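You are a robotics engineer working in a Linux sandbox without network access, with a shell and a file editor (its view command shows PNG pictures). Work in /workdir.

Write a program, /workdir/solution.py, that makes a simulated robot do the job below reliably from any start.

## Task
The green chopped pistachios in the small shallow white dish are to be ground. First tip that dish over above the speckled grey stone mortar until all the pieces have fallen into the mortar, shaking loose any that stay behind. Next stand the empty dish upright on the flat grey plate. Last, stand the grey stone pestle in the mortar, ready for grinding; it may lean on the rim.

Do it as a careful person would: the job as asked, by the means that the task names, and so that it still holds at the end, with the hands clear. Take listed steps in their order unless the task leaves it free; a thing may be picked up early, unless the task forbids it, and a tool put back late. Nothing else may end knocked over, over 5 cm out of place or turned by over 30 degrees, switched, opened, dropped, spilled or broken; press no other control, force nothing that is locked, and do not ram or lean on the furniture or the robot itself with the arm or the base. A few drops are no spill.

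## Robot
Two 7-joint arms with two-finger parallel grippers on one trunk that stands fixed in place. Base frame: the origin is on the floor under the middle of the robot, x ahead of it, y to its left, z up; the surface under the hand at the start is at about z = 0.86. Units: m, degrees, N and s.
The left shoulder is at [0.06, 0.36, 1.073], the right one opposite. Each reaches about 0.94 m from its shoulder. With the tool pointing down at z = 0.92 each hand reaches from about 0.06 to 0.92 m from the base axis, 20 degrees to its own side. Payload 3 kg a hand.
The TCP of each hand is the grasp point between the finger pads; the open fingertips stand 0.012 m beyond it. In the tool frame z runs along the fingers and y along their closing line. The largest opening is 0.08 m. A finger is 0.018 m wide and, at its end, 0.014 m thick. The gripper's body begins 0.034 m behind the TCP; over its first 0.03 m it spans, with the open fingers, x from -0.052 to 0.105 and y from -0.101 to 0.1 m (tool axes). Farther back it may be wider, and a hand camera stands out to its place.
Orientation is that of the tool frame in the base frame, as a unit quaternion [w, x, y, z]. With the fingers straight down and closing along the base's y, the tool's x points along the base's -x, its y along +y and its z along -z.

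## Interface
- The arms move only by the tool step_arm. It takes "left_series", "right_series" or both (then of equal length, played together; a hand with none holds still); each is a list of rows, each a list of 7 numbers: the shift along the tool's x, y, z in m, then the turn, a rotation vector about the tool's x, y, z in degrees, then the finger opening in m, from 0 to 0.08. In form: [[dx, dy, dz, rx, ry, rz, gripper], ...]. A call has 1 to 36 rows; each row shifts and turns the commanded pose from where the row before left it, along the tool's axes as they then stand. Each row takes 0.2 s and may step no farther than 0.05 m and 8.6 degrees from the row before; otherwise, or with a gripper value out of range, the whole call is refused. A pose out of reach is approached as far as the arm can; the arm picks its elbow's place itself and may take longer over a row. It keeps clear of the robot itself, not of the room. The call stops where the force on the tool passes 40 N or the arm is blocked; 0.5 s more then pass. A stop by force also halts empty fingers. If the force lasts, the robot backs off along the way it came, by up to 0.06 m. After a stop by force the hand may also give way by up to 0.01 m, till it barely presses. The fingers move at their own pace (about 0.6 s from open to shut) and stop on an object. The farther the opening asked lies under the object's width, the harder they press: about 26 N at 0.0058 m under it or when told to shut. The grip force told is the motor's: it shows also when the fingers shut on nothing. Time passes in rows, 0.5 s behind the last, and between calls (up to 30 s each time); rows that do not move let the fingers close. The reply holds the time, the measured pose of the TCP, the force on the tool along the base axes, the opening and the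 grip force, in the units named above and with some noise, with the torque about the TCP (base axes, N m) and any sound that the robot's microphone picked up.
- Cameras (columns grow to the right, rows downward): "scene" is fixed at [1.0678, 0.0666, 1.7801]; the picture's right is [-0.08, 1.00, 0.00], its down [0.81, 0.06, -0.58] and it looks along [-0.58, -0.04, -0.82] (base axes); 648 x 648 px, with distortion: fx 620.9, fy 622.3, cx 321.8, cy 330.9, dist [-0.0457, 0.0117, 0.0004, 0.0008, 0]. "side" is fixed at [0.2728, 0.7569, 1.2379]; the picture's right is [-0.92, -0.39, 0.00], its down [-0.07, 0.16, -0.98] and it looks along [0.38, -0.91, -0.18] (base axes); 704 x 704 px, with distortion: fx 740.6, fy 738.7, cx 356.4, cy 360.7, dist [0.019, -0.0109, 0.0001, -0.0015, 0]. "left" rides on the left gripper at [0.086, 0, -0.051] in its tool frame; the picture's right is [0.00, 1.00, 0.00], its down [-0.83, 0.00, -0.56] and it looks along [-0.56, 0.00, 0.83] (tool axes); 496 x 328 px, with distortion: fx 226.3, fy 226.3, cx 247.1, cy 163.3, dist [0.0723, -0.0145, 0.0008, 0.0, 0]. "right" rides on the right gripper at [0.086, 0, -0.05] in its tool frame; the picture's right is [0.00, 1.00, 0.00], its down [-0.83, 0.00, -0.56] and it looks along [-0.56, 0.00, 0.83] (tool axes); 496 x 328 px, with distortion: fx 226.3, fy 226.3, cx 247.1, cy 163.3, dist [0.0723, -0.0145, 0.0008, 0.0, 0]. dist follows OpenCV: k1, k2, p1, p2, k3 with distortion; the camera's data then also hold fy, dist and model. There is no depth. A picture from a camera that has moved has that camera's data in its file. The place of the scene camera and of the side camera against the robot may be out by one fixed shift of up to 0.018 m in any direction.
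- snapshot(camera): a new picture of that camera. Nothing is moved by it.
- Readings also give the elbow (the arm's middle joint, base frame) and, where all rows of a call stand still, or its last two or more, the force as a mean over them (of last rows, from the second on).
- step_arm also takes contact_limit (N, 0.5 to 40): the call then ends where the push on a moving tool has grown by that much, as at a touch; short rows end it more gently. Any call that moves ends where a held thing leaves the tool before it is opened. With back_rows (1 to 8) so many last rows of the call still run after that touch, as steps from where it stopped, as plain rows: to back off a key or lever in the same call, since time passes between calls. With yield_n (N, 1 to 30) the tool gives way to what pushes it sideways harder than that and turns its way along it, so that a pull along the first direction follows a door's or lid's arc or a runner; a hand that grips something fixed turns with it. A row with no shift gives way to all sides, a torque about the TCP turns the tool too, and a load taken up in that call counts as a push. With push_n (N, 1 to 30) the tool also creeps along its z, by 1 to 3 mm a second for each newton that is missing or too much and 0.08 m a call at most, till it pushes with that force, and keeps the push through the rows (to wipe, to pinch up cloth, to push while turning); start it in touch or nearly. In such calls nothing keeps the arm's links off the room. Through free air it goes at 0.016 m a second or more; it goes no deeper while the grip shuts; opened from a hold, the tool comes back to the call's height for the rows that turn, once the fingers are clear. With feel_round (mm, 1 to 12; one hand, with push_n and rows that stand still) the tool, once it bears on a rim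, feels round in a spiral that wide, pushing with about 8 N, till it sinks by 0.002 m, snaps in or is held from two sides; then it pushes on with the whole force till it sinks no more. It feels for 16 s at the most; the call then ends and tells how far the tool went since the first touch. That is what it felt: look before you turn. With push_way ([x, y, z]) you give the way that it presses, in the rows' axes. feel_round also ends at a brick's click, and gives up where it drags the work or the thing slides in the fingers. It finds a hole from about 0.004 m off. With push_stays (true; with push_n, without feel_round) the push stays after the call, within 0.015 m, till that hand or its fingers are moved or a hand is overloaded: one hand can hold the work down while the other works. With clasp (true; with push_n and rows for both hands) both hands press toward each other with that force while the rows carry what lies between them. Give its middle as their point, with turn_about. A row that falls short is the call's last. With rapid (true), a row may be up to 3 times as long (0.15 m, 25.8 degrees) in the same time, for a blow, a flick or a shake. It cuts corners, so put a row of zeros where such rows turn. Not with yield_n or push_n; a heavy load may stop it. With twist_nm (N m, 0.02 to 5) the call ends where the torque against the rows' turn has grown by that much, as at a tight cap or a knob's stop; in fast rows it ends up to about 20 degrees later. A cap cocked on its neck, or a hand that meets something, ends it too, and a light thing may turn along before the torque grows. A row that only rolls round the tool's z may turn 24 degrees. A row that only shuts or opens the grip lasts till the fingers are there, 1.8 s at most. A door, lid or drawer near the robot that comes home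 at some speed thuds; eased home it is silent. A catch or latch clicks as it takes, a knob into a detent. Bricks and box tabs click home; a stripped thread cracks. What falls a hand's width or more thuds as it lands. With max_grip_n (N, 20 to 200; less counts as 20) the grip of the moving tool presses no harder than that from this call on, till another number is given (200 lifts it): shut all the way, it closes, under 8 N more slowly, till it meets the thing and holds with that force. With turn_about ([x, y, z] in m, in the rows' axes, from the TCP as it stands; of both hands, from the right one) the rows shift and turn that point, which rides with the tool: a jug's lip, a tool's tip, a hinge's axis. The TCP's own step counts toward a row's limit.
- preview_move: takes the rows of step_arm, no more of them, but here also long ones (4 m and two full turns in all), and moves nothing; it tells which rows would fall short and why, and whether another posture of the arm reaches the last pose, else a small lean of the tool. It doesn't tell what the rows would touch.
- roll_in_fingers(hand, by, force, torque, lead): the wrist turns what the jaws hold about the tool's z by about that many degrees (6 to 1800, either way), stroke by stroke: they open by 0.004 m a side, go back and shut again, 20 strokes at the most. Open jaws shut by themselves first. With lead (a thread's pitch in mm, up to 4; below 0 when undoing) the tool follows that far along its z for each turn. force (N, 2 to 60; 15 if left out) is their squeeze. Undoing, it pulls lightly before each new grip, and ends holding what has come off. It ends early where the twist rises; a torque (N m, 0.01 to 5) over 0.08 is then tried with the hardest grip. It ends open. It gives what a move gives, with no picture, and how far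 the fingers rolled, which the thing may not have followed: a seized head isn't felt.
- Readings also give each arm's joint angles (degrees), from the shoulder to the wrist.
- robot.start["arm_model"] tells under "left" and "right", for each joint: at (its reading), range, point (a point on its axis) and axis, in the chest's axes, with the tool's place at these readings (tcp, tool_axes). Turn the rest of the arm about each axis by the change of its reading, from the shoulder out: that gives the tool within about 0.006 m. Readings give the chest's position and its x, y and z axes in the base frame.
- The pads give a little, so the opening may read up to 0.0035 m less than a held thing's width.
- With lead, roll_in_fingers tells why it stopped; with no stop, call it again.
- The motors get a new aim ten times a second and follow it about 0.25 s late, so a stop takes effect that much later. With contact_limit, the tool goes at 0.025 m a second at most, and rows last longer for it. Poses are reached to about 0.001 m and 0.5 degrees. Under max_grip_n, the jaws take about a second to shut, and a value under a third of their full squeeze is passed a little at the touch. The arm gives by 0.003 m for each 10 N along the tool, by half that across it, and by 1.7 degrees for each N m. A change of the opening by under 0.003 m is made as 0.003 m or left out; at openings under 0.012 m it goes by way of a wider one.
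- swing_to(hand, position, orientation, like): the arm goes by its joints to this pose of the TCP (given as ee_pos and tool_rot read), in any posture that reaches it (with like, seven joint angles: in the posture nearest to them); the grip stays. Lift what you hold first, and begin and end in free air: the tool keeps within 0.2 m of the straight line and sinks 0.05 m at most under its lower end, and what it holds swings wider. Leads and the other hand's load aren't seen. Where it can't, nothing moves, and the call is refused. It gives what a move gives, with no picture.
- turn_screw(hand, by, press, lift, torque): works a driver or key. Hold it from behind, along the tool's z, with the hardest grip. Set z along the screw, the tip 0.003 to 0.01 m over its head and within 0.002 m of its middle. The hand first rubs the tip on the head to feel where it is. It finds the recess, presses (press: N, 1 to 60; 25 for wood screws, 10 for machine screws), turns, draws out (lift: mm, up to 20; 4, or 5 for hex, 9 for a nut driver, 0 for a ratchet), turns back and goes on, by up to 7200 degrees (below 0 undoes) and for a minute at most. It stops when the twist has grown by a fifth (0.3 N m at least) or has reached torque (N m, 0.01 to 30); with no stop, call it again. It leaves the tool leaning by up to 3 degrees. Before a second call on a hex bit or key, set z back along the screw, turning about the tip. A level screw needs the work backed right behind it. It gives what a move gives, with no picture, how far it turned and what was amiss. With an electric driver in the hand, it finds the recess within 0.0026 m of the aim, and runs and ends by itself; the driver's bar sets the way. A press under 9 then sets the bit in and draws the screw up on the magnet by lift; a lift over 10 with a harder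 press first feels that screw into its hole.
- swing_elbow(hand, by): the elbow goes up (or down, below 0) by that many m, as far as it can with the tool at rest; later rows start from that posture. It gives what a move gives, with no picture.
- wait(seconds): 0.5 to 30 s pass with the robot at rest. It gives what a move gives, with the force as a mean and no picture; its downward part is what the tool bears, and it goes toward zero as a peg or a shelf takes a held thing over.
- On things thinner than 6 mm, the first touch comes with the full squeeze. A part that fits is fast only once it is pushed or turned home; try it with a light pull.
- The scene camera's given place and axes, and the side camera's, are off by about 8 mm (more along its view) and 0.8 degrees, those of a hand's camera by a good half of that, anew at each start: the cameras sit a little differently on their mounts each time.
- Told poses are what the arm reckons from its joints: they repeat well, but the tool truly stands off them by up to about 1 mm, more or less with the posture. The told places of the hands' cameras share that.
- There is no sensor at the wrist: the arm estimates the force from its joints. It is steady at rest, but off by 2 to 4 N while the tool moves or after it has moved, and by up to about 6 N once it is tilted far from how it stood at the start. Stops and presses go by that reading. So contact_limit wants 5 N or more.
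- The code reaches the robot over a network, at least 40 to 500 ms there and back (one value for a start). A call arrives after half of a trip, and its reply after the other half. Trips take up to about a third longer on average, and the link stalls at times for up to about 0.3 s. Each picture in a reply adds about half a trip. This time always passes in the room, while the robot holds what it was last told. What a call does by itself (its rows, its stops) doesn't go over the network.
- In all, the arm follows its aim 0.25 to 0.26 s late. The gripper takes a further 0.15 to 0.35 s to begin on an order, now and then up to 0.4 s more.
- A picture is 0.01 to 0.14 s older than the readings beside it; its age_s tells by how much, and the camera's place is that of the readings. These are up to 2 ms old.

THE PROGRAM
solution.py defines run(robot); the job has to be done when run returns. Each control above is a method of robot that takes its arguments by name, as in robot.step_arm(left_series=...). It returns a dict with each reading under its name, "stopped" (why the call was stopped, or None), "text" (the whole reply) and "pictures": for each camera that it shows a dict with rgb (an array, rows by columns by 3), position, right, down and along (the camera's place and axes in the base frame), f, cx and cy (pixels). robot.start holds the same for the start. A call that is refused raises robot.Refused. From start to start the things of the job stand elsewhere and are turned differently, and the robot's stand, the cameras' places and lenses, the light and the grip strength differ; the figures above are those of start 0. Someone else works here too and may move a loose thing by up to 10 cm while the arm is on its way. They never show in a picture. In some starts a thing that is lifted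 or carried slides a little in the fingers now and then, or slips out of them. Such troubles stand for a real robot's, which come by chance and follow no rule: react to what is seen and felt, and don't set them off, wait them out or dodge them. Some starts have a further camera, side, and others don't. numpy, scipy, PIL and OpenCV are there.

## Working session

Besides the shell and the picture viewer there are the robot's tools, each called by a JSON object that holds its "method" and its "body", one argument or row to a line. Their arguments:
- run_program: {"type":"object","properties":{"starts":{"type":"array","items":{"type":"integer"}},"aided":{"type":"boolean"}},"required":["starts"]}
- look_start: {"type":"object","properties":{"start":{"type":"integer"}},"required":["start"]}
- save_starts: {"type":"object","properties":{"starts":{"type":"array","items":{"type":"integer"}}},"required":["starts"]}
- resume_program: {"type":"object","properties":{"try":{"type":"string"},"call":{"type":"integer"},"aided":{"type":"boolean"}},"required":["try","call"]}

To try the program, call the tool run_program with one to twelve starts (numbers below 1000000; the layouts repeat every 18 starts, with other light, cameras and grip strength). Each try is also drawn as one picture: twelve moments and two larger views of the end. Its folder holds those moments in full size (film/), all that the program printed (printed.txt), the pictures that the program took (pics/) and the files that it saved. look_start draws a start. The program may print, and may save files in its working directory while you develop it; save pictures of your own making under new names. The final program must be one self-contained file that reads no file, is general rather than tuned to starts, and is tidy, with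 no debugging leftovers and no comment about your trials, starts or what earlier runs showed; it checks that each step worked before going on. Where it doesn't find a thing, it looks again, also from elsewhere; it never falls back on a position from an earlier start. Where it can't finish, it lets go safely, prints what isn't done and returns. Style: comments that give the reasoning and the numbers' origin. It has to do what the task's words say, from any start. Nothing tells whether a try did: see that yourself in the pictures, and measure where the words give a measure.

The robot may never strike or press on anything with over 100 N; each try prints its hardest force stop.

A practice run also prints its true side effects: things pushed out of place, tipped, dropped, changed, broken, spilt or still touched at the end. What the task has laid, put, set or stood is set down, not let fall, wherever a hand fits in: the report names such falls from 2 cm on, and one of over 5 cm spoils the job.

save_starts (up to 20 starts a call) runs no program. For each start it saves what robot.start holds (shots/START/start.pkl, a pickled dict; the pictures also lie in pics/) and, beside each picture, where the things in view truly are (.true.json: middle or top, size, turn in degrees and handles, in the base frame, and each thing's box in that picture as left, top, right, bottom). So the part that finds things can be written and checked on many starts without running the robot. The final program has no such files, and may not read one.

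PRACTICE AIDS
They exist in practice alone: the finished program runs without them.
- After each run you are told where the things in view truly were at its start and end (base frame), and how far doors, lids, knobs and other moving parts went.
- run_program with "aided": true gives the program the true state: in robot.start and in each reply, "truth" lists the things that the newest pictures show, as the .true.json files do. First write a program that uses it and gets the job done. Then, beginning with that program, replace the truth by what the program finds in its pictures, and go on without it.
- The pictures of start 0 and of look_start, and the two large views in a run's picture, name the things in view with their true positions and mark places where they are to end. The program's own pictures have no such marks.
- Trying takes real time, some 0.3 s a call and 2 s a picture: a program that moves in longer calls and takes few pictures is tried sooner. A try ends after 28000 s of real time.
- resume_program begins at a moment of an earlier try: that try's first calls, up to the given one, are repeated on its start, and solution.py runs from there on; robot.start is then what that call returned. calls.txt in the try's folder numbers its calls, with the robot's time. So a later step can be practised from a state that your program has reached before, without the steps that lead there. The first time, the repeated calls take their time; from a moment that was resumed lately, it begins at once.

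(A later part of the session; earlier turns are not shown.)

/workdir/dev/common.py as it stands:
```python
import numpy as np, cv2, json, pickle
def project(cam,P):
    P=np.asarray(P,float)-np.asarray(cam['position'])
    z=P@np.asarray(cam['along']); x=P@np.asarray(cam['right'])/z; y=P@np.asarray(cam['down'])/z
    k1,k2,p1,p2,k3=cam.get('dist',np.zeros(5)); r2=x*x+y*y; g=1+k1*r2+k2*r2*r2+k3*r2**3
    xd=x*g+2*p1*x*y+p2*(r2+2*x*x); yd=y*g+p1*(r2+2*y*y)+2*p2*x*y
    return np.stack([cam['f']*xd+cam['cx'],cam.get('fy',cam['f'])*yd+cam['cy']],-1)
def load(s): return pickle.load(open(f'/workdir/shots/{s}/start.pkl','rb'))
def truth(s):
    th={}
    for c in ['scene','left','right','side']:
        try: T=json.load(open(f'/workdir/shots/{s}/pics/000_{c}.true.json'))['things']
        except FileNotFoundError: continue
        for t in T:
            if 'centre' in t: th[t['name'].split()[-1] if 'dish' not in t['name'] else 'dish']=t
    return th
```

```bash
cd /workdir && cat src/e_job.py
```

```text
# ---------------------------------------------------------------- the table, and getting about over it

CELL = 0.005
CELLS = on_table(places(CELL)).reshape(*[len(np.arange(low, high, CELL)) for low, high in AREA], 3)
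LOW_CLUTTER, TALL_CLUTTER = 0.05, 0.125         # heights taken for small things, and for those over 0.14 m wide
PASSAGE = TABLE + 0.13                          # what travels stays above this: over the mortar and tall clutter


def disc(radius):
    return cv2.getStructuringElement(cv2.MORPH_ELLIPSE, (2 * round(radius / CELL) + 1,) * 2)


def distances(mask):
    """For each cell, how far off the nearest marked one is."""
    return ndimage.distance_transform_edt(~mask) * CELL if mask.any() else np.ones(mask.shape)


def cell_values(grid, points):
    return ndimage.map_coordinates(grid, np.moveaxis(points[..., :2] - CELLS[0, 0, :2], -1, 0) / CELL, order=1, mode='nearest')


def middle(name, place):
    return place[:3, 3] + place[:3, 0] * (PESTLE_MIDDLE if name == 'pestle' else 0)


def moved(name, before, after):
    return apart(*[carried(place, COLUMNS[name][:, :3]) for place in (before, after)]).max()


def blocked(tools, target, centres, radii):
    """For cameras on tools at these poses: the share of a target's surroundings that is out of view or behind balls."""
    eyes = carried(tools, CAMERA[None])
    rays = target + heading(np.arange(0.0, 360, 45)) * 0.07 + UP * 0.04 - eyes
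    sight = tools[:, None, :3, :3] @ SIGHT
    offsets = centres.reshape(-1, 3) - eyes[:, :, None]
    along = (dot(offsets, rays[:, :, None]) / dot(rays, rays)[:, :, None]).clip(0, 1)
    behind = norm(offsets - along * rays[:, :, None], axis=-1).reshape(len(tools), -1, len(centres), len(radii)) < radii
    astray = (angle_between(rays, sight) > 24) | (norm(rays, axis=-1) > 0.58)
    return (behind.any(-1) | astray[..., None]).mean((1, 2))


class Workplace:
    """What is known of the things and the arms, how it is kept up to date, and how the arms get about."""

    def __init__(self, robot):
        self.robot = robot
        self.arms = [Arm(robot, 'left'), Arm(robot, 'right')]
        self.at = {}                            # pose of each thing, as last seen standing
        self.doubted = set()                    # things that have to be looked for before the next step
        self.missed_at = {name: [] for name in RESTING}     # places at which a look did not show the thing
        self.holder = self.hold = None          # the arm that holds a thing, and its Hold
        self.as_taken = self.in_hand = None     # that thing's pose in the tool frame, at first and now
        self.poured = self.pestle_raised = False
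        self.low_clutter = self.tall_clutter = self.inland = np.ones(CELLS.shape[:2])

    @property
    def held(self):
        return self.hold.name if self.hold else None

    def slipped(self):
        return self.hold is not None and self.holder.width < self.hold.widths[0] / 2

    def other(self, arm):
        return self.arms[arm is self.arms[0]]

    def offset(self, name, other):
        """Level distance between two things."""
        return apart(self.at[name][:3, 3], self.at[other][:3, 3]) if name in self.at and other in self.at else np.inf

    def view(self, arm, picture=None):
        """A hand camera's picture, with the robot's own parts left out."""
        picture = picture or self.robot.snapshot(camera=arm.side)['pictures'][arm.side]
        view = View(picture, arm.pose[:3, :3] @ arm.camera_shift)
        view.hide_balls(*self.other(arm).body())
        view.hide_balls(*[part[:FINGERS] for part in arm.body()])
        return view

    def views(self):
        return [self.view(arm) for arm in self.arms]

    def survey(self):
        """Set the hand cameras right, find the four things and map the rest of the table."""
        views = []
        for arm in self.arms:
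            picture = self.robot.start['pictures'].get(arm.side) or self.robot.snapshot(camera=arm.side)['pictures'][arm.side]
            arm.camera_shift = camera_shift(View(picture), arm.pose, arm.width)
            views.append(self.view(arm, picture))
        unseen = [name for name in RESTING if not self.sight(name, views)]
        self.map_table(views + [view for name in unseen for view in self.locate(name)])

    def find(self, name, view, near):
        """The best fit of a thing in a view, and its score, which is 1 or more for a sure one."""
        # Stone would be taken for stone, and the dish may stand on the plate.
        others = {'pestle': {'mortar'}, 'plate': {'dish'}}.get(name, set()) & self.at.keys() - {self.held}
        bodies = [hull(other, self.at[other]) for other in others]
        if self.held:
            bodies.append(hull(self.held, self.holder.pose @ self.in_hand))
        view = view.without(bodies, 0.85 if near is None or name == 'dish' else 0.55)
        if name == 'dish':
            on_plate = 'plate' in self.at and near is not None and apart(near, self.at['plate'][:3, 3]) < PLATE_R
            return find_dish(view, near, not self.poured, PLATE_FLOOR * on_plate)
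        if name == 'pestle':
            if self.pestle_raised:
                place, score = find_pestle_in_mortar(view.without([], 0.25), self.at['mortar'])
                if score >= 1:
                    return place, score
                # A shaft that sticks out of the mortar would pass for a pestle on the table behind it.
                view.hide(carried(combine(self.at['mortar'], YAWS, leaning(np.array([10, 30, 50]))), X[None] * 0.14)[:, 0])
            return find_pestle(view, near, self.pestle_raised)
        return (find_mortar if name == 'mortar' else find_plate)(view, near)

    def fits(self, name, views, near):
        """A thing's fits in these views, the most exact first: the nearer the camera, the less its error of aim counts."""
        if near is None:
            return sorted((self.find(name, view, near) for view in views), key=lambda fit: -fit[1])
        return (self.find(name, view, near) for view in sorted(views, key=lambda view: norm(view.eye - near)))

    def sight(self, name, views, near=None):
        """Search these views for a thing, and note its place if it shows."""
        for place, score in self.fits(name, views, near):
            if score >= 1:
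                self.at[name] = place
                self.doubted.discard(name)
                return True
        return False

    def locate(self, name):
        """Look for a thing from here, from several sides of its last place, and all over the table; gives the views."""
        last = [middle(name, self.at[name])] if name in self.at else []
        if last and self.sight(name, views := self.views(), last[0]):
            return views
        tried = [arm.aim[:3, 3] for arm in self.arms]
        for number, spot in enumerate(last * 3 + list(on_table(lattice((0.6, 0.8), (0.2, 0.0, -0.25))))):
            paths = shift(on_table(spot)) @ lookouts([0.33, 0.40], [10, 25, 40])
            # Seen along its shaft, a pestle shows little.
            end_on = (paths[:, 0, :3, :3] @ SIGHT @ self.at[name][:3, 0]) ** 2 if name == 'pestle' and last else 0
            options = []
            for arm in self.arms:
                if arm is not self.holder:
                    centres, radii = self.other(arm).body()
                    costs = self.rate(arm, paths, OPEN) + 5 * blocked(paths[:, 0], spot, centres[None], radii)
                    costs += 4 * np.exp(-cdist(paths[:, 0, :3, 3], tried) / 0.08).sum(1) + 4 * end_on
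                    options += zip(costs, itertools.repeat(arm), paths)
            with contextlib.suppress(OutOfReach):
                arm = self.set_out(options)[1]
                tried.append(arm.aim[:3, 3])
                if self.sight(name, views := [self.view(arm)], spot if number < 3 * len(last) else None):
                    return views
        raise Failure(f'the {name} cannot be found')

    def check(self, name, *views):
        """Look whether a thing is still in its place, right before a move that depends on that."""
        before = self.at[name]
        # A thing that was twice found unmoved after it did not show is merely hidden from here.
        confirmed = sum(moved(name, before, place) < 0.015 for place in self.missed_at[name]) >= 2
        for place, score in self.fits(name, views, middle(name, before)):
            if score >= 1:
                self.at[name] = place
                if moved(name, before, place) > 0.02:
                    raise Trouble(f'the {name} is no longer where it was')
                return
            # A half hidden thing fits less well; but by chance the best fit would hardly land on the old place.
            confirmed |= score > 0.1 and moved(name, before, place) < 0.012
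        if not confirmed:
            self.missed_at[name].append(before)
            self.doubted.add(name)
            raise Trouble(f'the {name} does not show where it was')

    def check_grip(self):
        """Feel that the thing is still held, and see how a dish now sits in the fingers; gives the view."""
        arm = self.holder
        if self.slipped():
            raise Trouble(f'the {self.held} has slipped out')
        view = self.view(arm)
        if self.held == 'dish':
            self.in_hand = fit_held_dish(view, arm.pose, self.as_taken)
        return view

    def map_table(self, views):
        """Mark as clutter what no view shows as bare table, and measure the bare room round the mortar."""
        bare = np.zeros(CELLS.shape[:2], bool)
        busy = bare.copy()
        for view in views:
            seen, plain = view.sample(CELLS, view.plain)
            # Specks and veins go first; closing then fills the outlines of white bowls.
            rough = cv2.morphologyEx((seen & (plain < 0.5)).astype(np.uint8), cv2.MORPH_OPEN, np.ones((2, 2)))
            rough = cv2.morphologyEx(rough, cv2.MORPH_CLOSE, disc(0.015)) > 0
            bare |= seen & ~rough
            for name, place in self.at.items():
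                view.hide(hull(name, place))
            busy |= rough & view.sample(CELLS)[0]
        clutter = cv2.morphologyEx((busy & ~bare).astype(np.uint8), cv2.MORPH_OPEN, disc(0.01))      # drops the table's edges
        self.low_clutter = distances(clutter > 0)
        self.tall_clutter = distances(cv2.morphologyEx(cv2.morphologyEx(clutter, cv2.MORPH_CLOSE, disc(0.04)), cv2.MORPH_OPEN, disc(0.07)) > 0)
        # The table top is taken to be the hull of the bare patch that the mortar stands in.
        patches = ndimage.label(distances(~bare) > 0.012)[0]
        counts = np.bincount(patches[apart(CELLS, self.at['mortar'][:3, 3]) < 0.15], minlength=2)
        top = np.zeros(bare.shape, np.uint8)
        if patches.any():
            cv2.fillConvexPoly(top, cv2.convexHull(cv2.findNonZero((patches == counts[1:].argmax() + 1).astype(np.uint8))), 1)
        self.inland = distances(top == 0)

    def obstacles(self, gone=None):
        """(name, top, radius) of the columns of the things that stand on the table."""
        for name in sorted((self.at.keys() & COLUMNS.keys()) - {gone, self.held}):
            for x, y, z, radius in COLUMNS[name]:
                yield name, (self.at[name] @ [x, y, 0, 1])[:3] + UP * z, radius

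    def room(self, points, gone=None):
        """How much bare table there is round these points."""
        return np.min([cell_values(np.minimum(self.low_clutter, self.inland), points)]
                      + [apart(points, top) - radius for _, top, radius in self.obstacles(gone)], 0)

    def rate(self, arm, paths, opening, target=None, gone=None, joints=None, avoid=None):
        """A cost for each tool path, infinite if it is out of reach or hits something.

        The fingers may come near the target, and the thing that is gone (or held) is not in the way.
        """
        postures, costs = arm.postures(paths, joints)
        centres, radii = arm.balls(postures, opening)
        height = centres[..., 2]
        gaps = height - TABLE - radii
        gaps[..., :FINGERS] = np.inf
        for name, top, radius in self.obstacles(gone):
            gap = np.hypot((apart(centres, top) - radius).clip(0), (height - top[2]).clip(0)) - radii
            first = FINGERS if name == target else 0
            gaps[..., first:] = np.minimum(gaps, gap)[..., first:]
        gaps = gaps.min(1)
        costs += np.where(gaps.min(1) < 0.002, np.inf, np.exp(-gaps.clip(0) / 0.012).sum(1))
        # The clutter's heights are only assumed, so it makes a path dear but not impossible.
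        for grid, top, weight in ((self.low_clutter, LOW_CLUTTER, 1.0), (self.tall_clutter, TALL_CLUTTER, 0.2)):
            gaps = np.hypot(cell_values(grid, centres), (height - TABLE - top).clip(0)) - radii
            costs += weight * np.exp(-gaps.min(1).clip(-0.015) / 0.012).sum(1)
        if avoid is not None:
            gaps = np.array([(cdist(path.reshape(-1, 3), avoid[0]) - avoid[1] - np.tile(radii, len(path))[:, None]).min() for path in centres])
            costs += np.where(gaps < 0.025, np.inf, 2 * np.exp(-gaps.clip(0) / 0.04))
        return costs

    def travel_height(self, arm):
        """How high the TCP has to be for whatever hangs from the hand to pass over everything."""
        below = arm.aim[2, 3] - hull(self.held, arm.aim @ self.in_hand)[:, 2].min() if arm is self.holder else 0.03
        return max([PASSAGE] + [top[2] + 0.04 for _, top, _ in self.obstacles()]) + below

    def way_to(self, arm, path, avoid=None):
        """The better way to a path's first pose; None if there is none."""
        ways = arm.ways_to(path[0], self.travel_height(arm))
        _, costs = arm.postures(np.concatenate([ways[:, 1:], [path] * 2], 1), arm.joints)
        if avoid is not None:
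            costs += self.rate(arm, ways[:, 1:], arm.opening, joints=arm.joints, avoid=avoid)
        return ways[costs.argmin()] if np.isfinite(costs.min()) else None

    def stand_by(self, arm, busy, way, path, watched):
        """Bring the idle arm out of the busy one's way and path, and to where it has the watched thing in view."""
        centres, radii = busy.balls(busy.postures(np.concatenate([way, path])[None], busy.joints)[0][0], busy.opening)
        if arm is self.holder:
            # It must not tilt what it holds.
            spots = [arm.aim, *[pose(arm.aim[:3, :3], spot[:3, 3]) for spot in (arm.rest, arm.aside)]]
        else:
            spots = [arm.aim, arm.rest, arm.aside]
            if watched:
                spots += list((shift(self.at[watched][:3, 3]) @ lookouts([0.38, 0.48], [30, 45]))[:, 0])
        spots = np.array(spots)
        costs = self.rate(arm, spots[:, None], arm.opening, avoid=(centres.reshape(-1, 3), np.tile(radii, len(centres))))
        costs += 2 * norm((spots - arm.aim)[:, :3, 3], axis=1) + 0.5 * (np.arange(len(spots)) > 0)
        if watched:
            costs += 5 * blocked(spots, self.at[watched][:3, 3], centres[len(way):], radii)
        for index in np.argsort(costs)[:8]:
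< truncated lines 270-296 >
... 1.5                                 # square mm of green; a piece is 3 mm or more across


class Job(Workplace):

    def __init__(self, robot):
        super().__init__(robot)
        self.pours = self.regrips = 0
        self.empty = self.inspected = False
        self.way_up = None                      # the tool path by which the held thing was taken

    def tools(self, goal, paths, in_hand=None):
        """The tool poses that take the held thing along paths to a goal."""
        return self.at[goal] @ paths @ inv(self.in_hand if in_hand is None else in_hand)

    def outlook(self, arm, name, grip, goal, paths):
        """Cost of the best path on to a goal, if the thing is taken with this grip."""
        return self.rate(arm, self.tools(goal, paths, inv(grip)), 0.01, goal, gone=name).min()

    def take(self, hold, outlook, watched=None):
        """Pick a thing up with the arm and grip that suit both its place and the outlook on what comes next."""
        name, ideal = hold.name, hold.grips[0]
        paths = np.array([hold.paths(grip) for grip in hold.grips])
        options = []
        for arm in self.arms:
            rated = self.rate(arm, self.at[name] @ np.concatenate(paths), hold.opening, name).reshape(paths.shape[:2])
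            for grip, choices, costs in zip(hold.grips, paths, rated):
                if np.isfinite(costs.min()):
                    askew = angle_between(grip[:3, 2], ideal[:3, 2]) + np.degrees(np.arccos(min(abs(grip[:3, 1] @ ideal[:3, 1]), 1)))
                    # The camera sees most of a pestle from its thin end.
                    costs = costs + outlook(arm, grip) + 0.03 * askew + 0.5 * (name == 'pestle' and grip[0, 0] < 0)
                    options += [(cost, arm, self.at[name] @ path, grip, path) for cost, path in zip(costs, choices)]
        _, arm, _, grip, path = self.set_out(options, watched)
        arm.grip(hold.opening)
        for pace in (STEADY, GENTLE):
            self.check(name, self.view(arm))
            arm.go(self.at[name] @ path[1], pace)
        self.doubted.add(name)
        path = self.at[name] @ path
        if arm.move(path[2], GENTLE, contact_limit=TOUCH + 2) and norm((arm.pose - path[2])[:3, 3]) > 0.003:
            raise Trouble(f'the hand was stopped on its way to the {name}')
        arm.grip(0.0, max_grip_n=hold.squeeze)
        if hold is BY_RIM:
            path = self.better_pinch(arm, path)
        if not hold.widths[0] < arm.width < hold.widths[1]:
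            raise Trouble(f'the grip on the {name} reads {arm.width:.4f} m')
        self.doubted.discard(name)
        self.holder, self.hold, self.way_up = arm, hold, path
        self.as_taken = self.in_hand = inv(swung(grip) if hold is BY_THIN_END else grip)
        self.pestle_raised |= hold is BY_THIN_END
        arm.go(path[3:], GENTLE)

    def better_pinch(self, arm, path):
        """Pinch again higher if a fingertip is wedged in the bend, or half a flat on; gives the path so changed."""
        dish = self.at['dish']
        for low, high, choices in ((BY_RIM.widths[1], 0.012, lambda: [path @ back(0.002)]),
                                   (BY_RIM.widths[0], ASTRIDE, lambda: (dish @ spin(UP, [FLAT / 2, -FLAT / 2]) @ inv(dish))[:, None] @ path)):
            if low < arm.width < high:
                paths = np.array(choices())
                costs = self.rate(arm, paths[:, 2:], BY_RIM.opening, 'dish', joints=arm.joints)
                if np.isfinite(costs.min()):
                    path = paths[costs.argmin()]
                    arm.grip(BY_RIM.opening)
                    arm.go(path[2], GENTLE)
                    arm.grip(0.0)
        return path

    def check_pinch(self):
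        """The pads overlap the wall by 0.012 m.  A dish that has slid by nearly half of that is not safe to pour from."""
        slide = (carried(self.in_hand, -DISH_R * X[None]) - carried(self.as_taken, -DISH_R * X[None]))[0, 2]
        if self.regrips < 4 and (slide > 0.005 or self.holder.width < 0.0023):
            self.regrips += 1
            raise BadGrip(f'the dish has slid in the fingers by {slide:.3f} m')

    def check_swing(self):
        """See how the raised pestle sits in the fingers, while it shows against the table and not against the mortar."""
        arm = self.holder
        self.in_hand = fit_held_pestle(self.check_grip().without([hull('mortar', self.at['mortar'])], 0.5), arm.pose, self.as_taken)
        if angle_between(self.in_hand[:3, 0], self.as_taken[:3, 0]) > 30:
            raise BadGrip('the pestle has not swung upright')

    def carry(self, goal, paths):
        """Bring the held thing to the start of the best of these paths, and give that path."""
        tools = self.tools(goal, paths)
        costs = self.rate(self.holder, tools, self.holder.width, goal) + 25 * norm(paths[:, -1, :2, 3], axis=1)
        costs += 0.002 * norm(rotation_vector(tools[:, 0] @ inv(self.holder.aim)), axis=1)
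        return self.set_out(zip(costs, itertools.repeat(self.holder), tools, paths), goal if goal in COLUMNS else None)[3]

    def check_both(self, goal):
        """Look at the held thing and at its goal, which the idle hand's camera watches too."""
        own = self.check_grip()
        if goal in COLUMNS:
            self.check(goal, own, self.view(self.other(self.holder)))

    def lower(self, goal, place, leeway):
        """Down till the held thing is felt to stand, or is lower by the leeway than where it should."""
        target = self.tools(goal, place)
        self.holder.move(shift(UP * -leeway) @ target, GENTLE, contact_limit=TOUCH)
        if self.slipped():
            raise Trouble(f'the {self.held} has slipped out')
        above = (self.holder.pose - target)[2, 3]
        if above > leeway + 0.008:
            self.doubted |= {goal} & COLUMNS.keys()
            raise Trouble(f'the {self.held} touched something {above:.3f} m too high')

    def release(self):
        arm, hold = self.holder, self.hold
        self.at[hold.name] = arm.pose @ self.in_hand
        self.doubted.add(hold.name)
        self.holder = self.hold = None
        arm.grip(hold.opening)
        arm.move(arm.aim @ back(0.05), (0.01, 3))
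        arm.go(arm.raised(arm.aim, max(self.travel_height(arm), arm.aim[2, 3] + 0.03)), STEADY)
        return arm

    def set_down(self, goal, paths):
        path = self.carry(goal, paths)
        for pace in (STEADY, GENTLE):
            self.check_both(goal)
            self.holder.go(self.tools(goal, path[1]), pace)
        self.lower(goal, path[2], 0.003)
        return self.release()

    def let_go(self):
        """Lay the pestle back as it was taken; stand the dish on a bare spot nearby that both arms reach well."""
        arm = self.holder
        if self.held == 'dish':
            reach = np.max([apart(CELLS, arm.shoulder) for arm in self.arms], 0)
            worth = 5 * self.room(CELLS).clip(max=0.10) - reach.clip(0.72) - 0.2 * apart(CELLS, arm.aim[:3, 3])
            self.at['spot'] = shift(CELLS.reshape(-1, 3)[worth.argmax()])
            self.set_down('spot', settings())
        elif self.held:
            way_down = self.way_up[:1:-1]
            self.set_out([(0, arm, way_down)])
            arm.move(way_down, GENTLE, contact_limit=2 * TOUCH)
            self.in_hand = inv(arm.pose) @ self.at['pestle']
            self.release()

    def slide_pestle(self):
        """Draw the pestle over bare table to where its thin end can be taken."""
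        slides = spin(Y, -PESTLE_SLOPE) @ SLIDES
        ends = self.at['pestle'] @ slides @ spin(Y, PESTLE_SLOPE)
        raised = np.concatenate([raisings(grip) for grip in BY_THIN_END.grips])
        costs = np.min([self.rate(arm, np.concatenate(ends[:, None, None] @ raised), BY_THIN_END.opening, gone='pestle')
                        .reshape(len(ends), -1).min(1) for arm in self.arms], 0).clip(max=20)
        swept = carried(np.array([between(self.at['pestle'], end, [0.25, 0.5, 0.75, 1]) for end in ends]), np.outer(PESTLE_BALLS[:, 0], X))
        room = self.room(swept, 'pestle') - PESTLE_BALLS[:, 1]
        room_now = self.room(carried(self.at['pestle'], np.outer(PESTLE_BALLS[:, 0], X)), 'pestle') - PESTLE_BALLS[:, 1]
        costs += np.where(room.min((1, 2)) < min(room_now.min(), 0.015), np.inf, 2 * np.exp(-room[:, -1].min(1) / 0.03))
        # Held by the bulb, the pestle trails its thin end on the table, so it can only be pulled.
        sideways = np.where(angle_between(SLIDES[:, :3, 3], -X) > 35, np.inf, 1.0)
        self.take(BY_ANY_PART, lambda arm, grip: costs + (sideways if grip[0, 3] < PESTLE_BALANCE / 2 else 0))
        self.release()

    def pour(self):
        if not self.held:
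            self.take(BY_RIM, lambda arm, grip: self.outlook(arm, 'dish', grip, 'mortar', pourings())
                      + min(self.outlook(arm, 'dish', grip, 'plate', platings()), 5), 'mortar')
        arm = self.holder
        self.check_grip()
        self.check_pinch()
        path = self.carry('mortar', pourings())
        for part, pace in ((path[:LAST_LOOK + 1], (0.012, 5)), (path[LAST_LOOK:], (0.005, 2))):
            self.check_both('mortar')
            self.check_pinch()
            arm.go(self.tools('mortar', part), pace)
        self.pours += 1
        self.poured = True
        for stroke in (*SHAKES, None):
            self.empty = green_area(self.check_grip(), arm.pose @ self.in_hand) < ONE_PIECE
            if self.empty or not stroke:
                break
            # Straight up and down, so that what comes loose falls into the mortar.
            arm.play(shift(np.outer([stroke, 0] * 4, UP)) @ self.tools('mortar', path[-1]))
        arm.go(self.tools('mortar', path[::-1]), STEADY)
        self.check_both('mortar')

    def stand_dish(self):
        if not self.held:
            self.take(BY_RIM, lambda arm, grip: min(self.outlook(arm, 'dish', grip, 'plate', platings()), 50), 'plate')
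        view = self.view(self.set_down('plate', platings()))
        self.doubted.add('plate')
        # From above, the whole inside shows.
        self.check('dish', view)
        self.doubted.discard('dish')
        self.empty = green_area(view, self.at['dish']) < ONE_PIECE

    def stand_pestle(self):
        if not self.held and self.at['pestle'][2, 0] > 0.5:
            self.take(BY_TOP, lambda arm, grip: self.outlook(arm, 'pestle', grip, 'mortar', standings()), 'mortar')
        elif not self.held:
            try:
                self.take(BY_THIN_END, lambda arm, grip: self.outlook(arm, 'pestle', swung(grip), 'mortar', standings()), 'mortar')
            except OutOfReach:
                return self.slide_pestle()
            self.check_swing()
            self.holder.grip(0.0, max_grip_n=FULL_SQUEEZE)
        arm = self.holder
        path = self.carry('mortar', standings())
        self.check_both('mortar')
        arm.go(self.tools('mortar', path[0]), STEADY)
        arm.go(self.tools('mortar', path[1]), GENTLE, contact_limit=TOUCH)
        self.check_both('mortar')
        arm.go(self.tools('mortar', path[1:3]), GENTLE)
        # Pieces under the bulb, and how far the pestle has slid in the fingers, are hard to see: so much leeway.
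        self.lower('mortar', path[3], 0.010)
        self.release()

    def inspect(self):
        """With the hands clear, look at everything once more, and so from another side."""
        self.retire()
        self.doubted |= RESTING.keys()
        self.inspected = True

    def dish_on_plate(self):
        """The plate's flat floor is 0.055 m in radius."""
        return self.held != 'dish' and self.offset('dish', 'plate') < 0.045

    def pestle_stands(self):
        return self.held != 'pestle' and self.offset('pestle', 'mortar') < MORTAR_BORE and self.at['pestle'][2, 0] > 0.5

    def next_step(self):
        if not self.empty and self.pours < POURS:
            return self.pour
        if not self.dish_on_plate():
            return self.stand_dish
        return self.inspect if self.pestle_stands() else self.stand_pestle

    def recover(self, trouble):
        """Back out of a step that went wrong."""
        if self.slipped():
            self.at[self.held] = self.holder.pose @ self.in_hand
            self.doubted.add(self.held)
            self.holder = self.hold = None
        if self.hold is BY_ANY_PART:
            self.release()
        for arm in self.arms:
            if arm is self.holder:
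                if self.held == 'dish':
                    dish = arm.aim @ self.in_hand
                    arm.move(pose(turn(UP, twist(dish)), dish[:3, 3] + UP * 0.01) @ inv(self.in_hand), STEADY)
                arm.move(arm.raised(arm.aim, self.travel_height(arm)), STEADY)
            elif arm.aim[2, 3] < PASSAGE:
                arm.grip(min(max(arm.opening, arm.width + 0.015), OPEN))
                arm.move(arm.aim @ back(PASSAGE + 0.03 - arm.aim[2, 3]), STEADY)
        if isinstance(trouble, BadGrip):
            self.let_go()
        if isinstance(trouble, OutOfReach):
            self.retire()

    def retire(self):
        """Empty hands go back to where they began; one may have to wait for the other."""
        for arm in self.arms * 2:
            if arm is not self.holder:
                arm.swing_home()

    def work(self):
        self.survey()
        last = None
        for _ in range(ROUNDS):
            try:
                if last:
                    self.recover(last)
                last = None
                for name in sorted(self.doubted):
                    self.locate(name)
                step = self.next_step()
                if step == self.inspect and self.inspected:
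                    return
                self.inspected = False
                step()
            except Trouble as trouble:
                print(f'Trying again: {trouble}.')
                last = trouble
        raise Failure('too many steps went wrong')

    def abandon(self):
        """Put down what is held: in a good place if that can be done, else on whatever is under it."""
        try:
            self.recover(BadGrip())
        except Trouble:
            if self.holder:
                self.holder.move(shift(UP * (TABLE + 0.02 - self.holder.aim[2, 3])) @ self.holder.aim, GENTLE, contact_limit=TOUCH)
                with contextlib.suppress(Trouble):
                    self.release()


def run(robot):
    job = Job(robot)
    try:
        job.work()
    except (Failure, Trouble) as failure:
        print(f'Giving up: {failure}.')
        job.abandon()
    job.retire()
    undone = [words for done, words in ((job.empty, 'the pistachios are not all in the mortar'),
                                        (job.dish_on_plate() and 'dish' not in job.doubted, 'the dish is not on the plate'),
                                        (job.pestle_stands() and 'pestle' not in job.doubted, 'the pestle does not stand in the mortar'))
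              if not done]
    print(f'Not done: {"; ".join(undone)}.' if undone else 'The job is done.')
```

```bash
cd /workdir && sed -n 262,300p src/e_job.py; ls runs | tail -20; cat dev/aid.py; cat dev/tr.sh dev/lm.py; cat build.sh
```

```text
            if watched:
                spots += list((shift(self.at[watched][:3, 3]) @ lookouts([0.38, 0.48], [30, 45]))[:, 0])
        spots = np.array(spots)
        costs = self.rate(arm, spots[:, None], arm.opening, avoid=(centres.reshape(-1, 3), np.tile(radii, len(centres))))
        costs += 2 * norm((spots - arm.aim)[:, :3, 3], axis=1) + 0.5 * (np.arange(len(spots)) > 0)
        if watched:
            costs += 5 * blocked(spots, self.at[watched][:3, 3], centres[len(way):], radii)
        for index in np.argsort(costs)[:8]:
            if not np.isfinite(costs[index]):
                break
            if index == 0:
                return True
            own_way = self.way_to(arm, spots[index:index + 1], busy.body())
            if own_way is not None and arm.reaches(own_way):
                arm.go([*own_way, spots[index]], STEADY if arm is self.holder else BRISK)
                return True
        return False

    def set_out(self, options, watched=None):
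        """Go to the start of the cheapest (cost, arm, tool path, ...) that the robot can follow, and give that option."""
        for option in sorted((option for option in options if np.isfinite(option[0])), key=lambda option: option[0])[:10]:
            arm, path = option[1:3]
            way = self.way_to(arm, path)
            if way is not None and self.stand_by(self.other(arm), arm, way, path, watched) and arm.reaches(np.concatenate([way, path])):
                arm.go([*way, path[0]], STEADY if arm is self.holder else BRISK)
                return option
        raise OutOfReach('there is no way for the hand to its next place')


# ---------------------------------------------------------------- the job

ROUNDS = 25                                     # steps in all, repeated ones included
POURS = 3                                       # what sticks through so many is left in the dish
SHAKES = (0.02, 0.035, 0.045)                   # ever longer strokes
ONE_PIECE = 1.5                                 # square mm of green; a piece is 3 mm or more across


class Job(Workplace):

S_start40
S_start400057
S_start41
S_start42
S_start43
S_start44
S_start45
S_start46
S_start47
S_start48
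S_start49
S_start5
S_start50
S_start51
S_start52
S_start53
S_start6
S_start7
S_start8
S_start9


# ======== development wrapper: truth in place of sight, with a log
import pickle, time, sys
TRUTH = {}; LOG = []; JOB = []; CALLS = []
USE_TRUTH = USE_TRUTH_FLAG
def _take(rep):
    for t in rep.get('truth', []) or []:
        if 'centre' in t:
            n = 'dish' if t['name'].startswith('dish') else t['name'].split()[-1]
            if n in RESTING: TRUTH[n] = t
    return rep
def true_pose(name, T=None):
    t = (T or TRUTH)[name]; c = np.array(t['centre'])
    if name == 'dish': return shift(c + UP * 0.0145)
    if name == 'pestle':
        a = unit(np.array(t['handles'][0]) - c); az = bearing(a)
        R = turn(UP, az) @ turn(Y, PESTLE_SLOPE - t['tilt'] if a[2] > .2 else PESTLE_SLOPE)
        if a[2] > .2: R = turn(UP, az) @ turn(Y, -np.degrees(np.arcsin(a[2])) - 2)
        return pose(R, c - R[:, 0] * PESTLE_MIDDLE)
    return shift(on_table(c))
CENTRE = {'dish': UP * -0.0145, 'pestle': X * PESTLE_MIDDLE, 'mortar': UP * 0.045, 'plate': UP * 0.01}
def _err(name, p): return np.round(1000 * (carried(p, CENTRE[name][None])[0] - TRUTH[name]['centre']), 1) if name in TRUTH else ''
def _tag():
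    f = sys._getframe(2); tag = []
    while f.f_code.co_name not in ('run', 'work') and f.f_back:
        if f.f_code.co_name not in ('play', 'move', 'go', '<listcomp>', '<genexpr>', 'views'): tag.append(f.f_code.co_name)
        f = f.f_back
    return '<'.join(tag)
def note(*a): CALLS.append(' '.join(map(str, a)))
class Proxy:
    def __init__(s, r): s.r = r; s.start = _take(r.start); s.Refused = r.Refused; s.t = 0
    def step_arm(s, **k):
        rep = _take(s.r.step_arm(**k)); h = 'left' if 'left_series' in k else 'right'; s.t = rep['t']; extra = ''
        if JOB and JOB[0].held in TRUTH and JOB[0].holder.side == h:
            j = JOB[0]; P = pose(Rotation.from_quat(np.roll(rep[h + '_tool_rot'], -1)).as_matrix(), rep[h + '_ee_pos'])
            extra = f'held err={_err(j.held, P @ j.in_hand)} tilt={TRUTH[j.held]["tilt"]}'
        note(f"t={rep['t']} {h[0]} {_tag()} n={len(k[h+'_series'])} p={rep[h+'_ee_pos']} w={rep[h+'_width']} G={rep[h+'_grip_force']} F={rep[h+'_force']} q={np.round(rep[h+'_joint angles']).astype(int)} {extra} {rep['stopped'] and rep['stopped'][:90] or ''}", [l for l in rep['text'].split('\n') if 'sound' in l or 'heard' in l] or '')
        return rep
    def swing_to(s, **k):
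        try: rep = _take(s.r.swing_to(**k))
        except s.Refused as e: note('swing refused', e); print('swing refused', e); raise
        s.t = rep['t']; note(f"t={rep['t']} swing {k['hand']} {rep['stopped']}"); return rep
    def preview_move(s, **k):
        rep = s.r.preview_move(**k)
        if 'short' in rep['text']: note('  preview', rep['text'][:200])
        return rep
    def snapshot(s, **k): return _take(s.r.snapshot(**k))
    def __getattr__(s, n): return getattr(s.r, n)
_view = Workplace.view
def view(self, arm, picture=None):
    picture = picture or self.robot.snapshot(camera=arm.side)['pictures'][arm.side]
    v = _view(self, arm, picture); JOB[:] = [self]
    v.number = len(LOG)
    LOG.append(dict(tag=_tag(), side=arm.side, picture=picture, clear=v.clear.copy(), shift=arm.camera_shift, tool=arm.pose, width=arm.width, truth=dict(TRUTH), t=self.robot.t, calls=[]))
    return v
Workplace.view = view
def _state(j): return dict(at=dict(j.at), held=j.held, holder_pose=j.holder and j.holder.pose, in_hand=j.in_hand, as_taken=j.as_taken, poured=j.poured, pestle_put_in=j.pestle_raised)
_find = Workplace.find
def find(self, name, view, near):
    t0 = time.process_time()
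    out = ((true_pose(name), 1.0) if name in TRUTH else (np.eye(4), 0.)) if USE_TRUTH else _find(self, name, view, near)
    note(f'    find {name} #{view.number} {LOG[view.number]["side"]} q={out[1]:.2f} err={_err(name, out[0])} p={np.round(out[0][:3,3],3)} cpu={time.process_time()-t0:.1f}')
    LOG[view.number]['calls'].append(('find', name, near, _state(self), out))
    return out
Workplace.find = find
def _held(name, real):
    def fit(view, tool, as_taken):
        t0 = time.process_time(); out = (real(view, tool, as_taken), 1.0)
        if USE_TRUTH and name == 'dish': out = (shift((inv(tool) @ shift(TRUTH[name]['centre']))[:3, 3] - carried(as_taken, CENTRE[name][None])[0]) @ as_taken, 1.0)
        elif USE_TRUTH:
            t = TRUTH[name]; c = (inv(tool) @ shift(t['centre']))[:3, 3]; x = unit((carried(as_taken, X[None] * PESTLE_KNOB)[0] - c) * [1, 0, 1]); y = as_taken[:3, 1]
            out = (pose(np.c_[x, y, np.cross(x, y)], c * [1, 0, 1] - x * PESTLE_MIDDLE), 1.0)
        note(f'    held {name} #{view.number} q={out[1]:.2f} err={_err(name, tool @ out[0])} moved={np.round(1000 * (out[0] - as_taken)[:3, 3], 1)} cpu={time.process_time()-t0:.1f}')
        LOG[view.number]['calls'].append(('held', name, None, _state(JOB[0]), out))
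        return out[0]
    return fit
fit_held_dish = _held('dish', fit_held_dish); fit_held_pestle = _held('pestle', fit_held_pestle)
_green_area = green_area
def green_area(view, dish):
    out = _green_area(view, dish); note(f'    pieces #{view.number} {out:.2f}')
    LOG[view.number]['calls'].append(('pieces', 'dish', dish, _state(JOB[0]), out))
    return out
if DROP_FLAG:
    _cs = Job.check_swing
    def check_swing(self):
        _cs(self)
        if not hasattr(self, 'dropped'):
            self.dropped = True; a = self.holder
            if DROP_FLAG > 1: a.move(a.raised(a.aim, a.aim[2, 3] + DROP_FLAG / 100), STEADY)
            a.grip(0.05); a.move(a.raised(a.aim, a.aim[2, 3] + .05), STEADY); a.grip(0.0); raise Trouble('test drop')
    Job.check_swing = check_swing
_print = print
SAID = []
def print(*a):
    note(*a); SAID.append(a)
    if SAID.count(a) < 4: _print(f't={JOB[0].robot.t if JOB else 0}', *[str(x).replace('Trying again: ','').replace('; the commanded pose is now the measured one','')[:150] for x in a])
_run = run
def run(robot):
    TRUTH.clear(); LOG.clear(); CALLS.clear(); JOB.clear(); SAID.clear()
    try: _run(Proxy(robot))
    finally:
        pickle.dump(LOG, open('log.pkl', 'wb')); open('trace.txt', 'w').write('\n'.join(CALLS) + '\n')
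        if JOB: pickle.dump((JOB[0].low_clutter, JOB[0].tall_clutter, JOB[0].inland), open('maps.pkl', 'wb'))
        if 'pestle' in TRUTH: _print('pestle lean', round(np.degrees(np.arccos(min((TRUTH['pestle']['centre'][2] - .9035) / .0565, 1)))), 'radial', round(1000 * apart(TRUTH['pestle']['centre'], TRUTH['mortar']['centre'])))
#!/bin/bash
# tr.sh RUN from to : trace between two times, shortened
awk -v a=$2 -v b=$3 '/^t=/{t=substr($1,3)+0} t>=a&&t<=b' runs/$1/trace.txt | sed -E 's/ q=\[[^]]*\]//; s/ cpu=[0-9.]+//; s/ +/ /g; s/stand_pestle/sp/g; s/stand_dish/sd/g' | grep -v "${4:-XXXX}" | cut -c1-210
# lm.py run [indices] : montage of logged pictures
import sys,pickle,cv2,numpy as np
L=pickle.load(open(f'runs/{sys.argv[1]}/log.pkl','rb')); idx=list(map(int,sys.argv[2:])) or range(len(L)); ims=[]
for i in idx:
    e=L[i]; im=e['picture']['rgb'].copy(); cs,_=cv2.findContours(1-e['clear'],cv2.RETR_LIST,cv2.CHAIN_APPROX_NONE); cv2.drawContours(im,cs,-1,(255,0,255),1)
    cv2.putText(im,f"{i} {e['side']} t{e['t']} {e['tag'][:40]}",(3,14),0,.45,(255,255,0),1); ims.append(im)
C=4 if len(ims)>9 else 3 if len(ims)>4 else 2
while len(ims)%C: ims.append(ims[0]*0)
cv2.imwrite('pics/a.png',np.vstack([np.hstack(ims[i:i+C]) for i in range(0,len(ims),C)])[:,:,::-1])
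#!/bin/bash
# build.sh final | log | truth
cd /workdir; cat src/*.py > solution.py
[ "$1" = log ] && sed "s/USE_TRUTH_FLAG/False/; s/DROP_FLAG/${DROP:-0}/g" dev/aid.py >> solution.py
[ "$1" = truth ] && sed "s/USE_TRUTH_FLAG/True/; s/DROP_FLAG/${DROP:-0}/g" dev/aid.py >> solution.py
python3 -c "import ast;ast.parse(open('solution.py').read())"; wc -l solution.py
```

```bash
cd /workdir && cat dev/rp.py dev/ev.py; ls runs/027_start65 runs/027_start65/*| head -120; cat runs/027_start65/printed.txt
```

```text
"""replay of logged vision calls"""
import sys,os,time,pickle,glob,types; sys.path.insert(0,'dev')
from common import load,truth
for f in sorted(glob.glob('src/*.py')): exec(compile(open(f).read(),f,'exec'))
RUNS=[r for p in os.environ.get('RUNS','015 016 024 S_').split() for r in sorted(glob.glob(f'runs/{p}*')) if os.path.exists(r+'/log.pkl')]
CENTRE={'dish':UP*-0.0145,'pestle':X*PESTLE_MIDDLE,'mortar':UP*0.045,'plate':UP*0.01}
def mkview(e):
    v=View(e['picture'],e['tool'][:3,:3]@e['shift']); v.clear=e['clear'].copy(); return v
_wo=View.without
def wo(self,*a):
    v=_wo(self,*a); self.child=v; return v
View.without=wo
def wp(st):
    w=Workplace.__new__(Workplace); w.at=dict(st['at']); w.hold=st['held'] and types.SimpleNamespace(name=st['held'])
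    w.holder=st['held'] and types.SimpleNamespace(pose=st['holder_pose']); w.in_hand=st['in_hand']; w.as_taken=st['as_taken']; w.poured=st['poured']; w.pestle_raised=st['pestle_put_in']; w.low_clutter=np.ones(CELLS.shape[:2]); return w
def calls(kind,name,runs=None):
    for r in runs or RUNS:
        for i,e in enumerate(pickle.load(open(r+'/log.pkl','rb'))):
            for c in e['calls']:
                if c[0]==kind and c[1]==name: yield r[5:].replace('_start','s'),i,e,c
def err(name,p,e): return 1000*(carried(p,CENTRE[name][None])[0]-e['truth'][name]['centre'])
def crop(v,pts,S=300,pad=.7,extra=None,gain=True):
    uv=v.project(pts); ok=(np.abs(uv-v.centre).max(1)<600); u=uv[ok] if ok.any() else np.array([[0,0],[496,328.]]); m=(u.min(0)+u.max(0))/2; h=min(max((u.max(0)-u.min(0)).max()*pad,20),260)
    k=S/(2*h); M=np.array([[k,0,S/2-k*m[0]],[0,k,S/2-k*m[1]]]); rgb=v.rgb.copy()
    cs,_=cv2.findContours(1-v.clear,cv2.RETR_LIST,cv2.CHAIN_APPROX_NONE); rgb=rgb.astype(np.uint8); cv2.drawContours(rgb,cs,-1,(255,0,255),1)
    im=cv2.warpAffine(rgb,M,(S,S),flags=cv2.INTER_CUBIC)
    for P,col in ((extra,(0,255,255)),(pts,(255,0,0))):
        if P is not None:
            for p in v.project(P)@M[:,:2].T+M[:,2]: cv2.circle(im,tuple(int(round(x)) for x in p.clip(-1e4,1e4)),1,col,-1)
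    return im
def model(name,v,p):
    if name=='mortar': return mortar_outline(v,p[None,:2,3],36)[0][0]
    if name=='pestle': return pestle_outline(v,p[None])[0][0]
    return carried(p,heading(np.arange(0.,360,12))*(DISH_R if name=='dish' else PLATE_R)+UP*(name=='plate')*PLATE_H)
def sheet(ims,cols,out='pics/a.png'):
    ims=list(ims)
    while len(ims)%cols: ims.append(ims[0]*0)
    cv2.imwrite(out,np.vstack([np.hstack(ims[i:i+cols]) for i in range(0,len(ims),cols)])[:,:,::-1])
def label(im,t): cv2.putText(im,t,(3,14),0,.42,(0,0,0),3); cv2.putText(im,t,(3,14),0,.42,(255,255,0),1); return im
def true_pose(name, T=None):
    t = (T or TRUTH)[name]; c = np.array(t['centre'])
    if name == 'dish': return shift(c + UP * 0.0145)
    if name == 'pestle':
        a = unit(np.array(t['handles'][0]) - c); az = bearing(a)
        R = turn(UP, az) @ turn(Y, PESTLE_SLOPE - t['tilt'] if a[2] > .2 else PESTLE_SLOPE)
        if a[2] > .2: R = turn(UP, az) @ turn(Y, -np.degrees(np.arcsin(a[2])) - 2)
        return pose(R, c - R[:, 0] * PESTLE_MIDDLE)
    return shift(on_table(c))
# ev.py name [show expr] : replay finds, summarise by tag
exec(open('dev/rp.py').read())
from multiprocessing import Pool
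name=sys.argv[1]
def one(r):
    out=[]
    for (r,i,e,c),neg in itertools.product(calls('find',name,[r]),range(1+int(os.environ.get('NEG',0)))):
        if name=='pestle' and bool(c[3]['pestle_put_in'])!=bool(os.environ.get('PUT')): continue
        v=mkview(e); neg and v.hide(hull(name,true_pose(name,e['truth']))); e=dict(e,tag='NEG'+str(c[3]['poured'] if name=='dish' else '')) if neg else e; w=wp(c[3]); t=time.process_time(); p,q=w.find(name,v,c[2]); t=time.process_time()-t
        d=err(name,p,e); T=true_pose(name,e['truth']); a=(bearing(p[:3,0])-bearing(T[:3,0])+180)%360-180 if name=='pestle' else 0
        vis=v.sample(model(name,v,T))[0].mean()
        tag=e['tag'].replace('check_grip<','own<').replace('check_both<','').replace('stand_pestle','sp').replace('stand_dish','sd').replace('set_down<','')
        x=dict(al=d@T[:3,0],ac=d@T[:3,1],r=r,i=i,tag=tag,q=q,d=d,e=norm(d[:2]),a=a,t=t,vis=vis,dist=norm(v.eye-e['truth'][name]['centre']),put=c[3]['pestle_put_in'],dbg=np.round(getattr(v.child,'dbg',0),2))
        if len(sys.argv)>2 and eval(sys.argv[2],globals(),x): x['im']=label(crop(v,model(name,v,p),extra=model(name,v,T)),f"{r}#{i} q{q:.2f} e{x['e']:.0f} a{a:.0f} {x['dbg']} {tag}")
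        out.append(x)
    return out
with Pool(2) as P: R=sum(P.map(one,RUNS,1),[])
pickle.dump([{k:v for k,v in x.items() if k!='im'} for x in R],open(f'/tmp/ev_{name}.pkl','wb'))
for tag in sorted({x['tag'] for x in R}):
    A=[x for x in R if x['tag']==tag]; good=[x for x in A if x['e']<15 and abs(x['a'])<30]; bad=[x for x in A if not(x['e']<15 and abs(x['a'])<30)]
    pc=lambda L,k,ps:np.round(np.percentile([abs(x[k]) for x in L],ps),2 if k=='q' else 1) if L else ''
    print(f"{tag:22s} good {len(good)} q{pc(good,'q',[0,10,50])} e{pc(good,'e',[50,90,100])} {pc(good,'a',[50,100]) if name=='pestle' else ''}| bad {len(bad)} (vis {sum(x['vis']>.85 for x in bad)}) q{np.round(sorted(x['q'] for x in bad)[-3:],2)} cpu {max(x['t'] for x in A):.1f}")
if name=='pestle' and not os.environ.get('PUT'):
    for lo,hi in((0,.19),(.19,.3),(.3,.55),(.55,2)):
        A=[x for x in R if lo<x['dist']<hi and x['e']<30 and abs(x['a'])<30 and x['vis']>.7 and x['tag'][:3]!='NEG']; print(lo,hi,len(A),'along',np.round(np.percentile([x['al'] for x in A],[0,10,50,90,100]),1),'across',np.round(np.percentile([x['ac'] for x in A],[0,10,50,90,100]),1))
ims=[x['im'] for x in R if 'im' in x]
if ims: print(len(ims),'shown'); sheet(ims[:30],6 if len(ims)>12 else 4)
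runs/027_start65/calls.txt
runs/027_start65/film.png
runs/027_start65/log.pkl
runs/027_start65/maps.pkl
runs/027_start65/printed.txt
runs/027_start65/solution.py
runs/027_start65/trace.txt

runs/027_start65:
calls.txt
film
film.png
log.pkl
maps.pkl
pics
printed.txt
solution.py
trace.txt

runs/027_start65/film:
00_0s.png
01_11s.png
02_22s.png
03_43s.png
04_54s.png
05_78s.png
06_95s.png
07_108s.png
08_123s.png
09_147s.png
10_166s.png
11_185s.png

runs/027_start65/pics:
000_left.json
000_left.png
000_right.json
000_right.png
000_scene.json
000_scene.png
000_side.json
000_side.png
008_left.json
008_left.png
010_left.json
010_left.png
016_left.json
016_left.png
022_left.json
022_left.png
025_left.json
025_left.png
032_left.json
032_left.png
033_right.json
033_right.png
038_left.json
038_left.png
040_left.json
040_left.png
050_left.json
050_left.png
056_left.json
056_left.png
057_right.json
057_right.png
059_left.json
059_left.png
060_right.json
060_right.png
064_left.json
064_left.png
067_left.json
067_left.png
068_right.json
068_right.png
074_left.json
074_left.png
075_right.json
075_right.png
077_left.json
077_left.png
078_right.json
078_right.png
085_left.json
085_left.png
086_left.json
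086_left.png
087_right.json
087_right.png
093_left.json
093_left.png
095_left.json
095_left.png
103_left.json
103_left.png
104_right.json
104_right.png
111_left.json
111_left.png
113_left.json
113_left.png
123_left.json
123_left.png
124_right.json
124_right.png
129_left.json
129_left.png
130_right.json
130_right.png
131_left.json
131_left.png
132_right.json
132_right.png
133_left.json
133_left.png
134_right.json
134_right.png
140_right.json
140_right.png
t=19.1 the dish has slid in the fingers by 0.013 m.
t=143.8 the left arm stopped: stopped in row 7 (left hand): the held thing left the tool.
t=151.6 the pestle has slipped out.
t=184.8 The job is done.
pestle lean 116 radial 210
```

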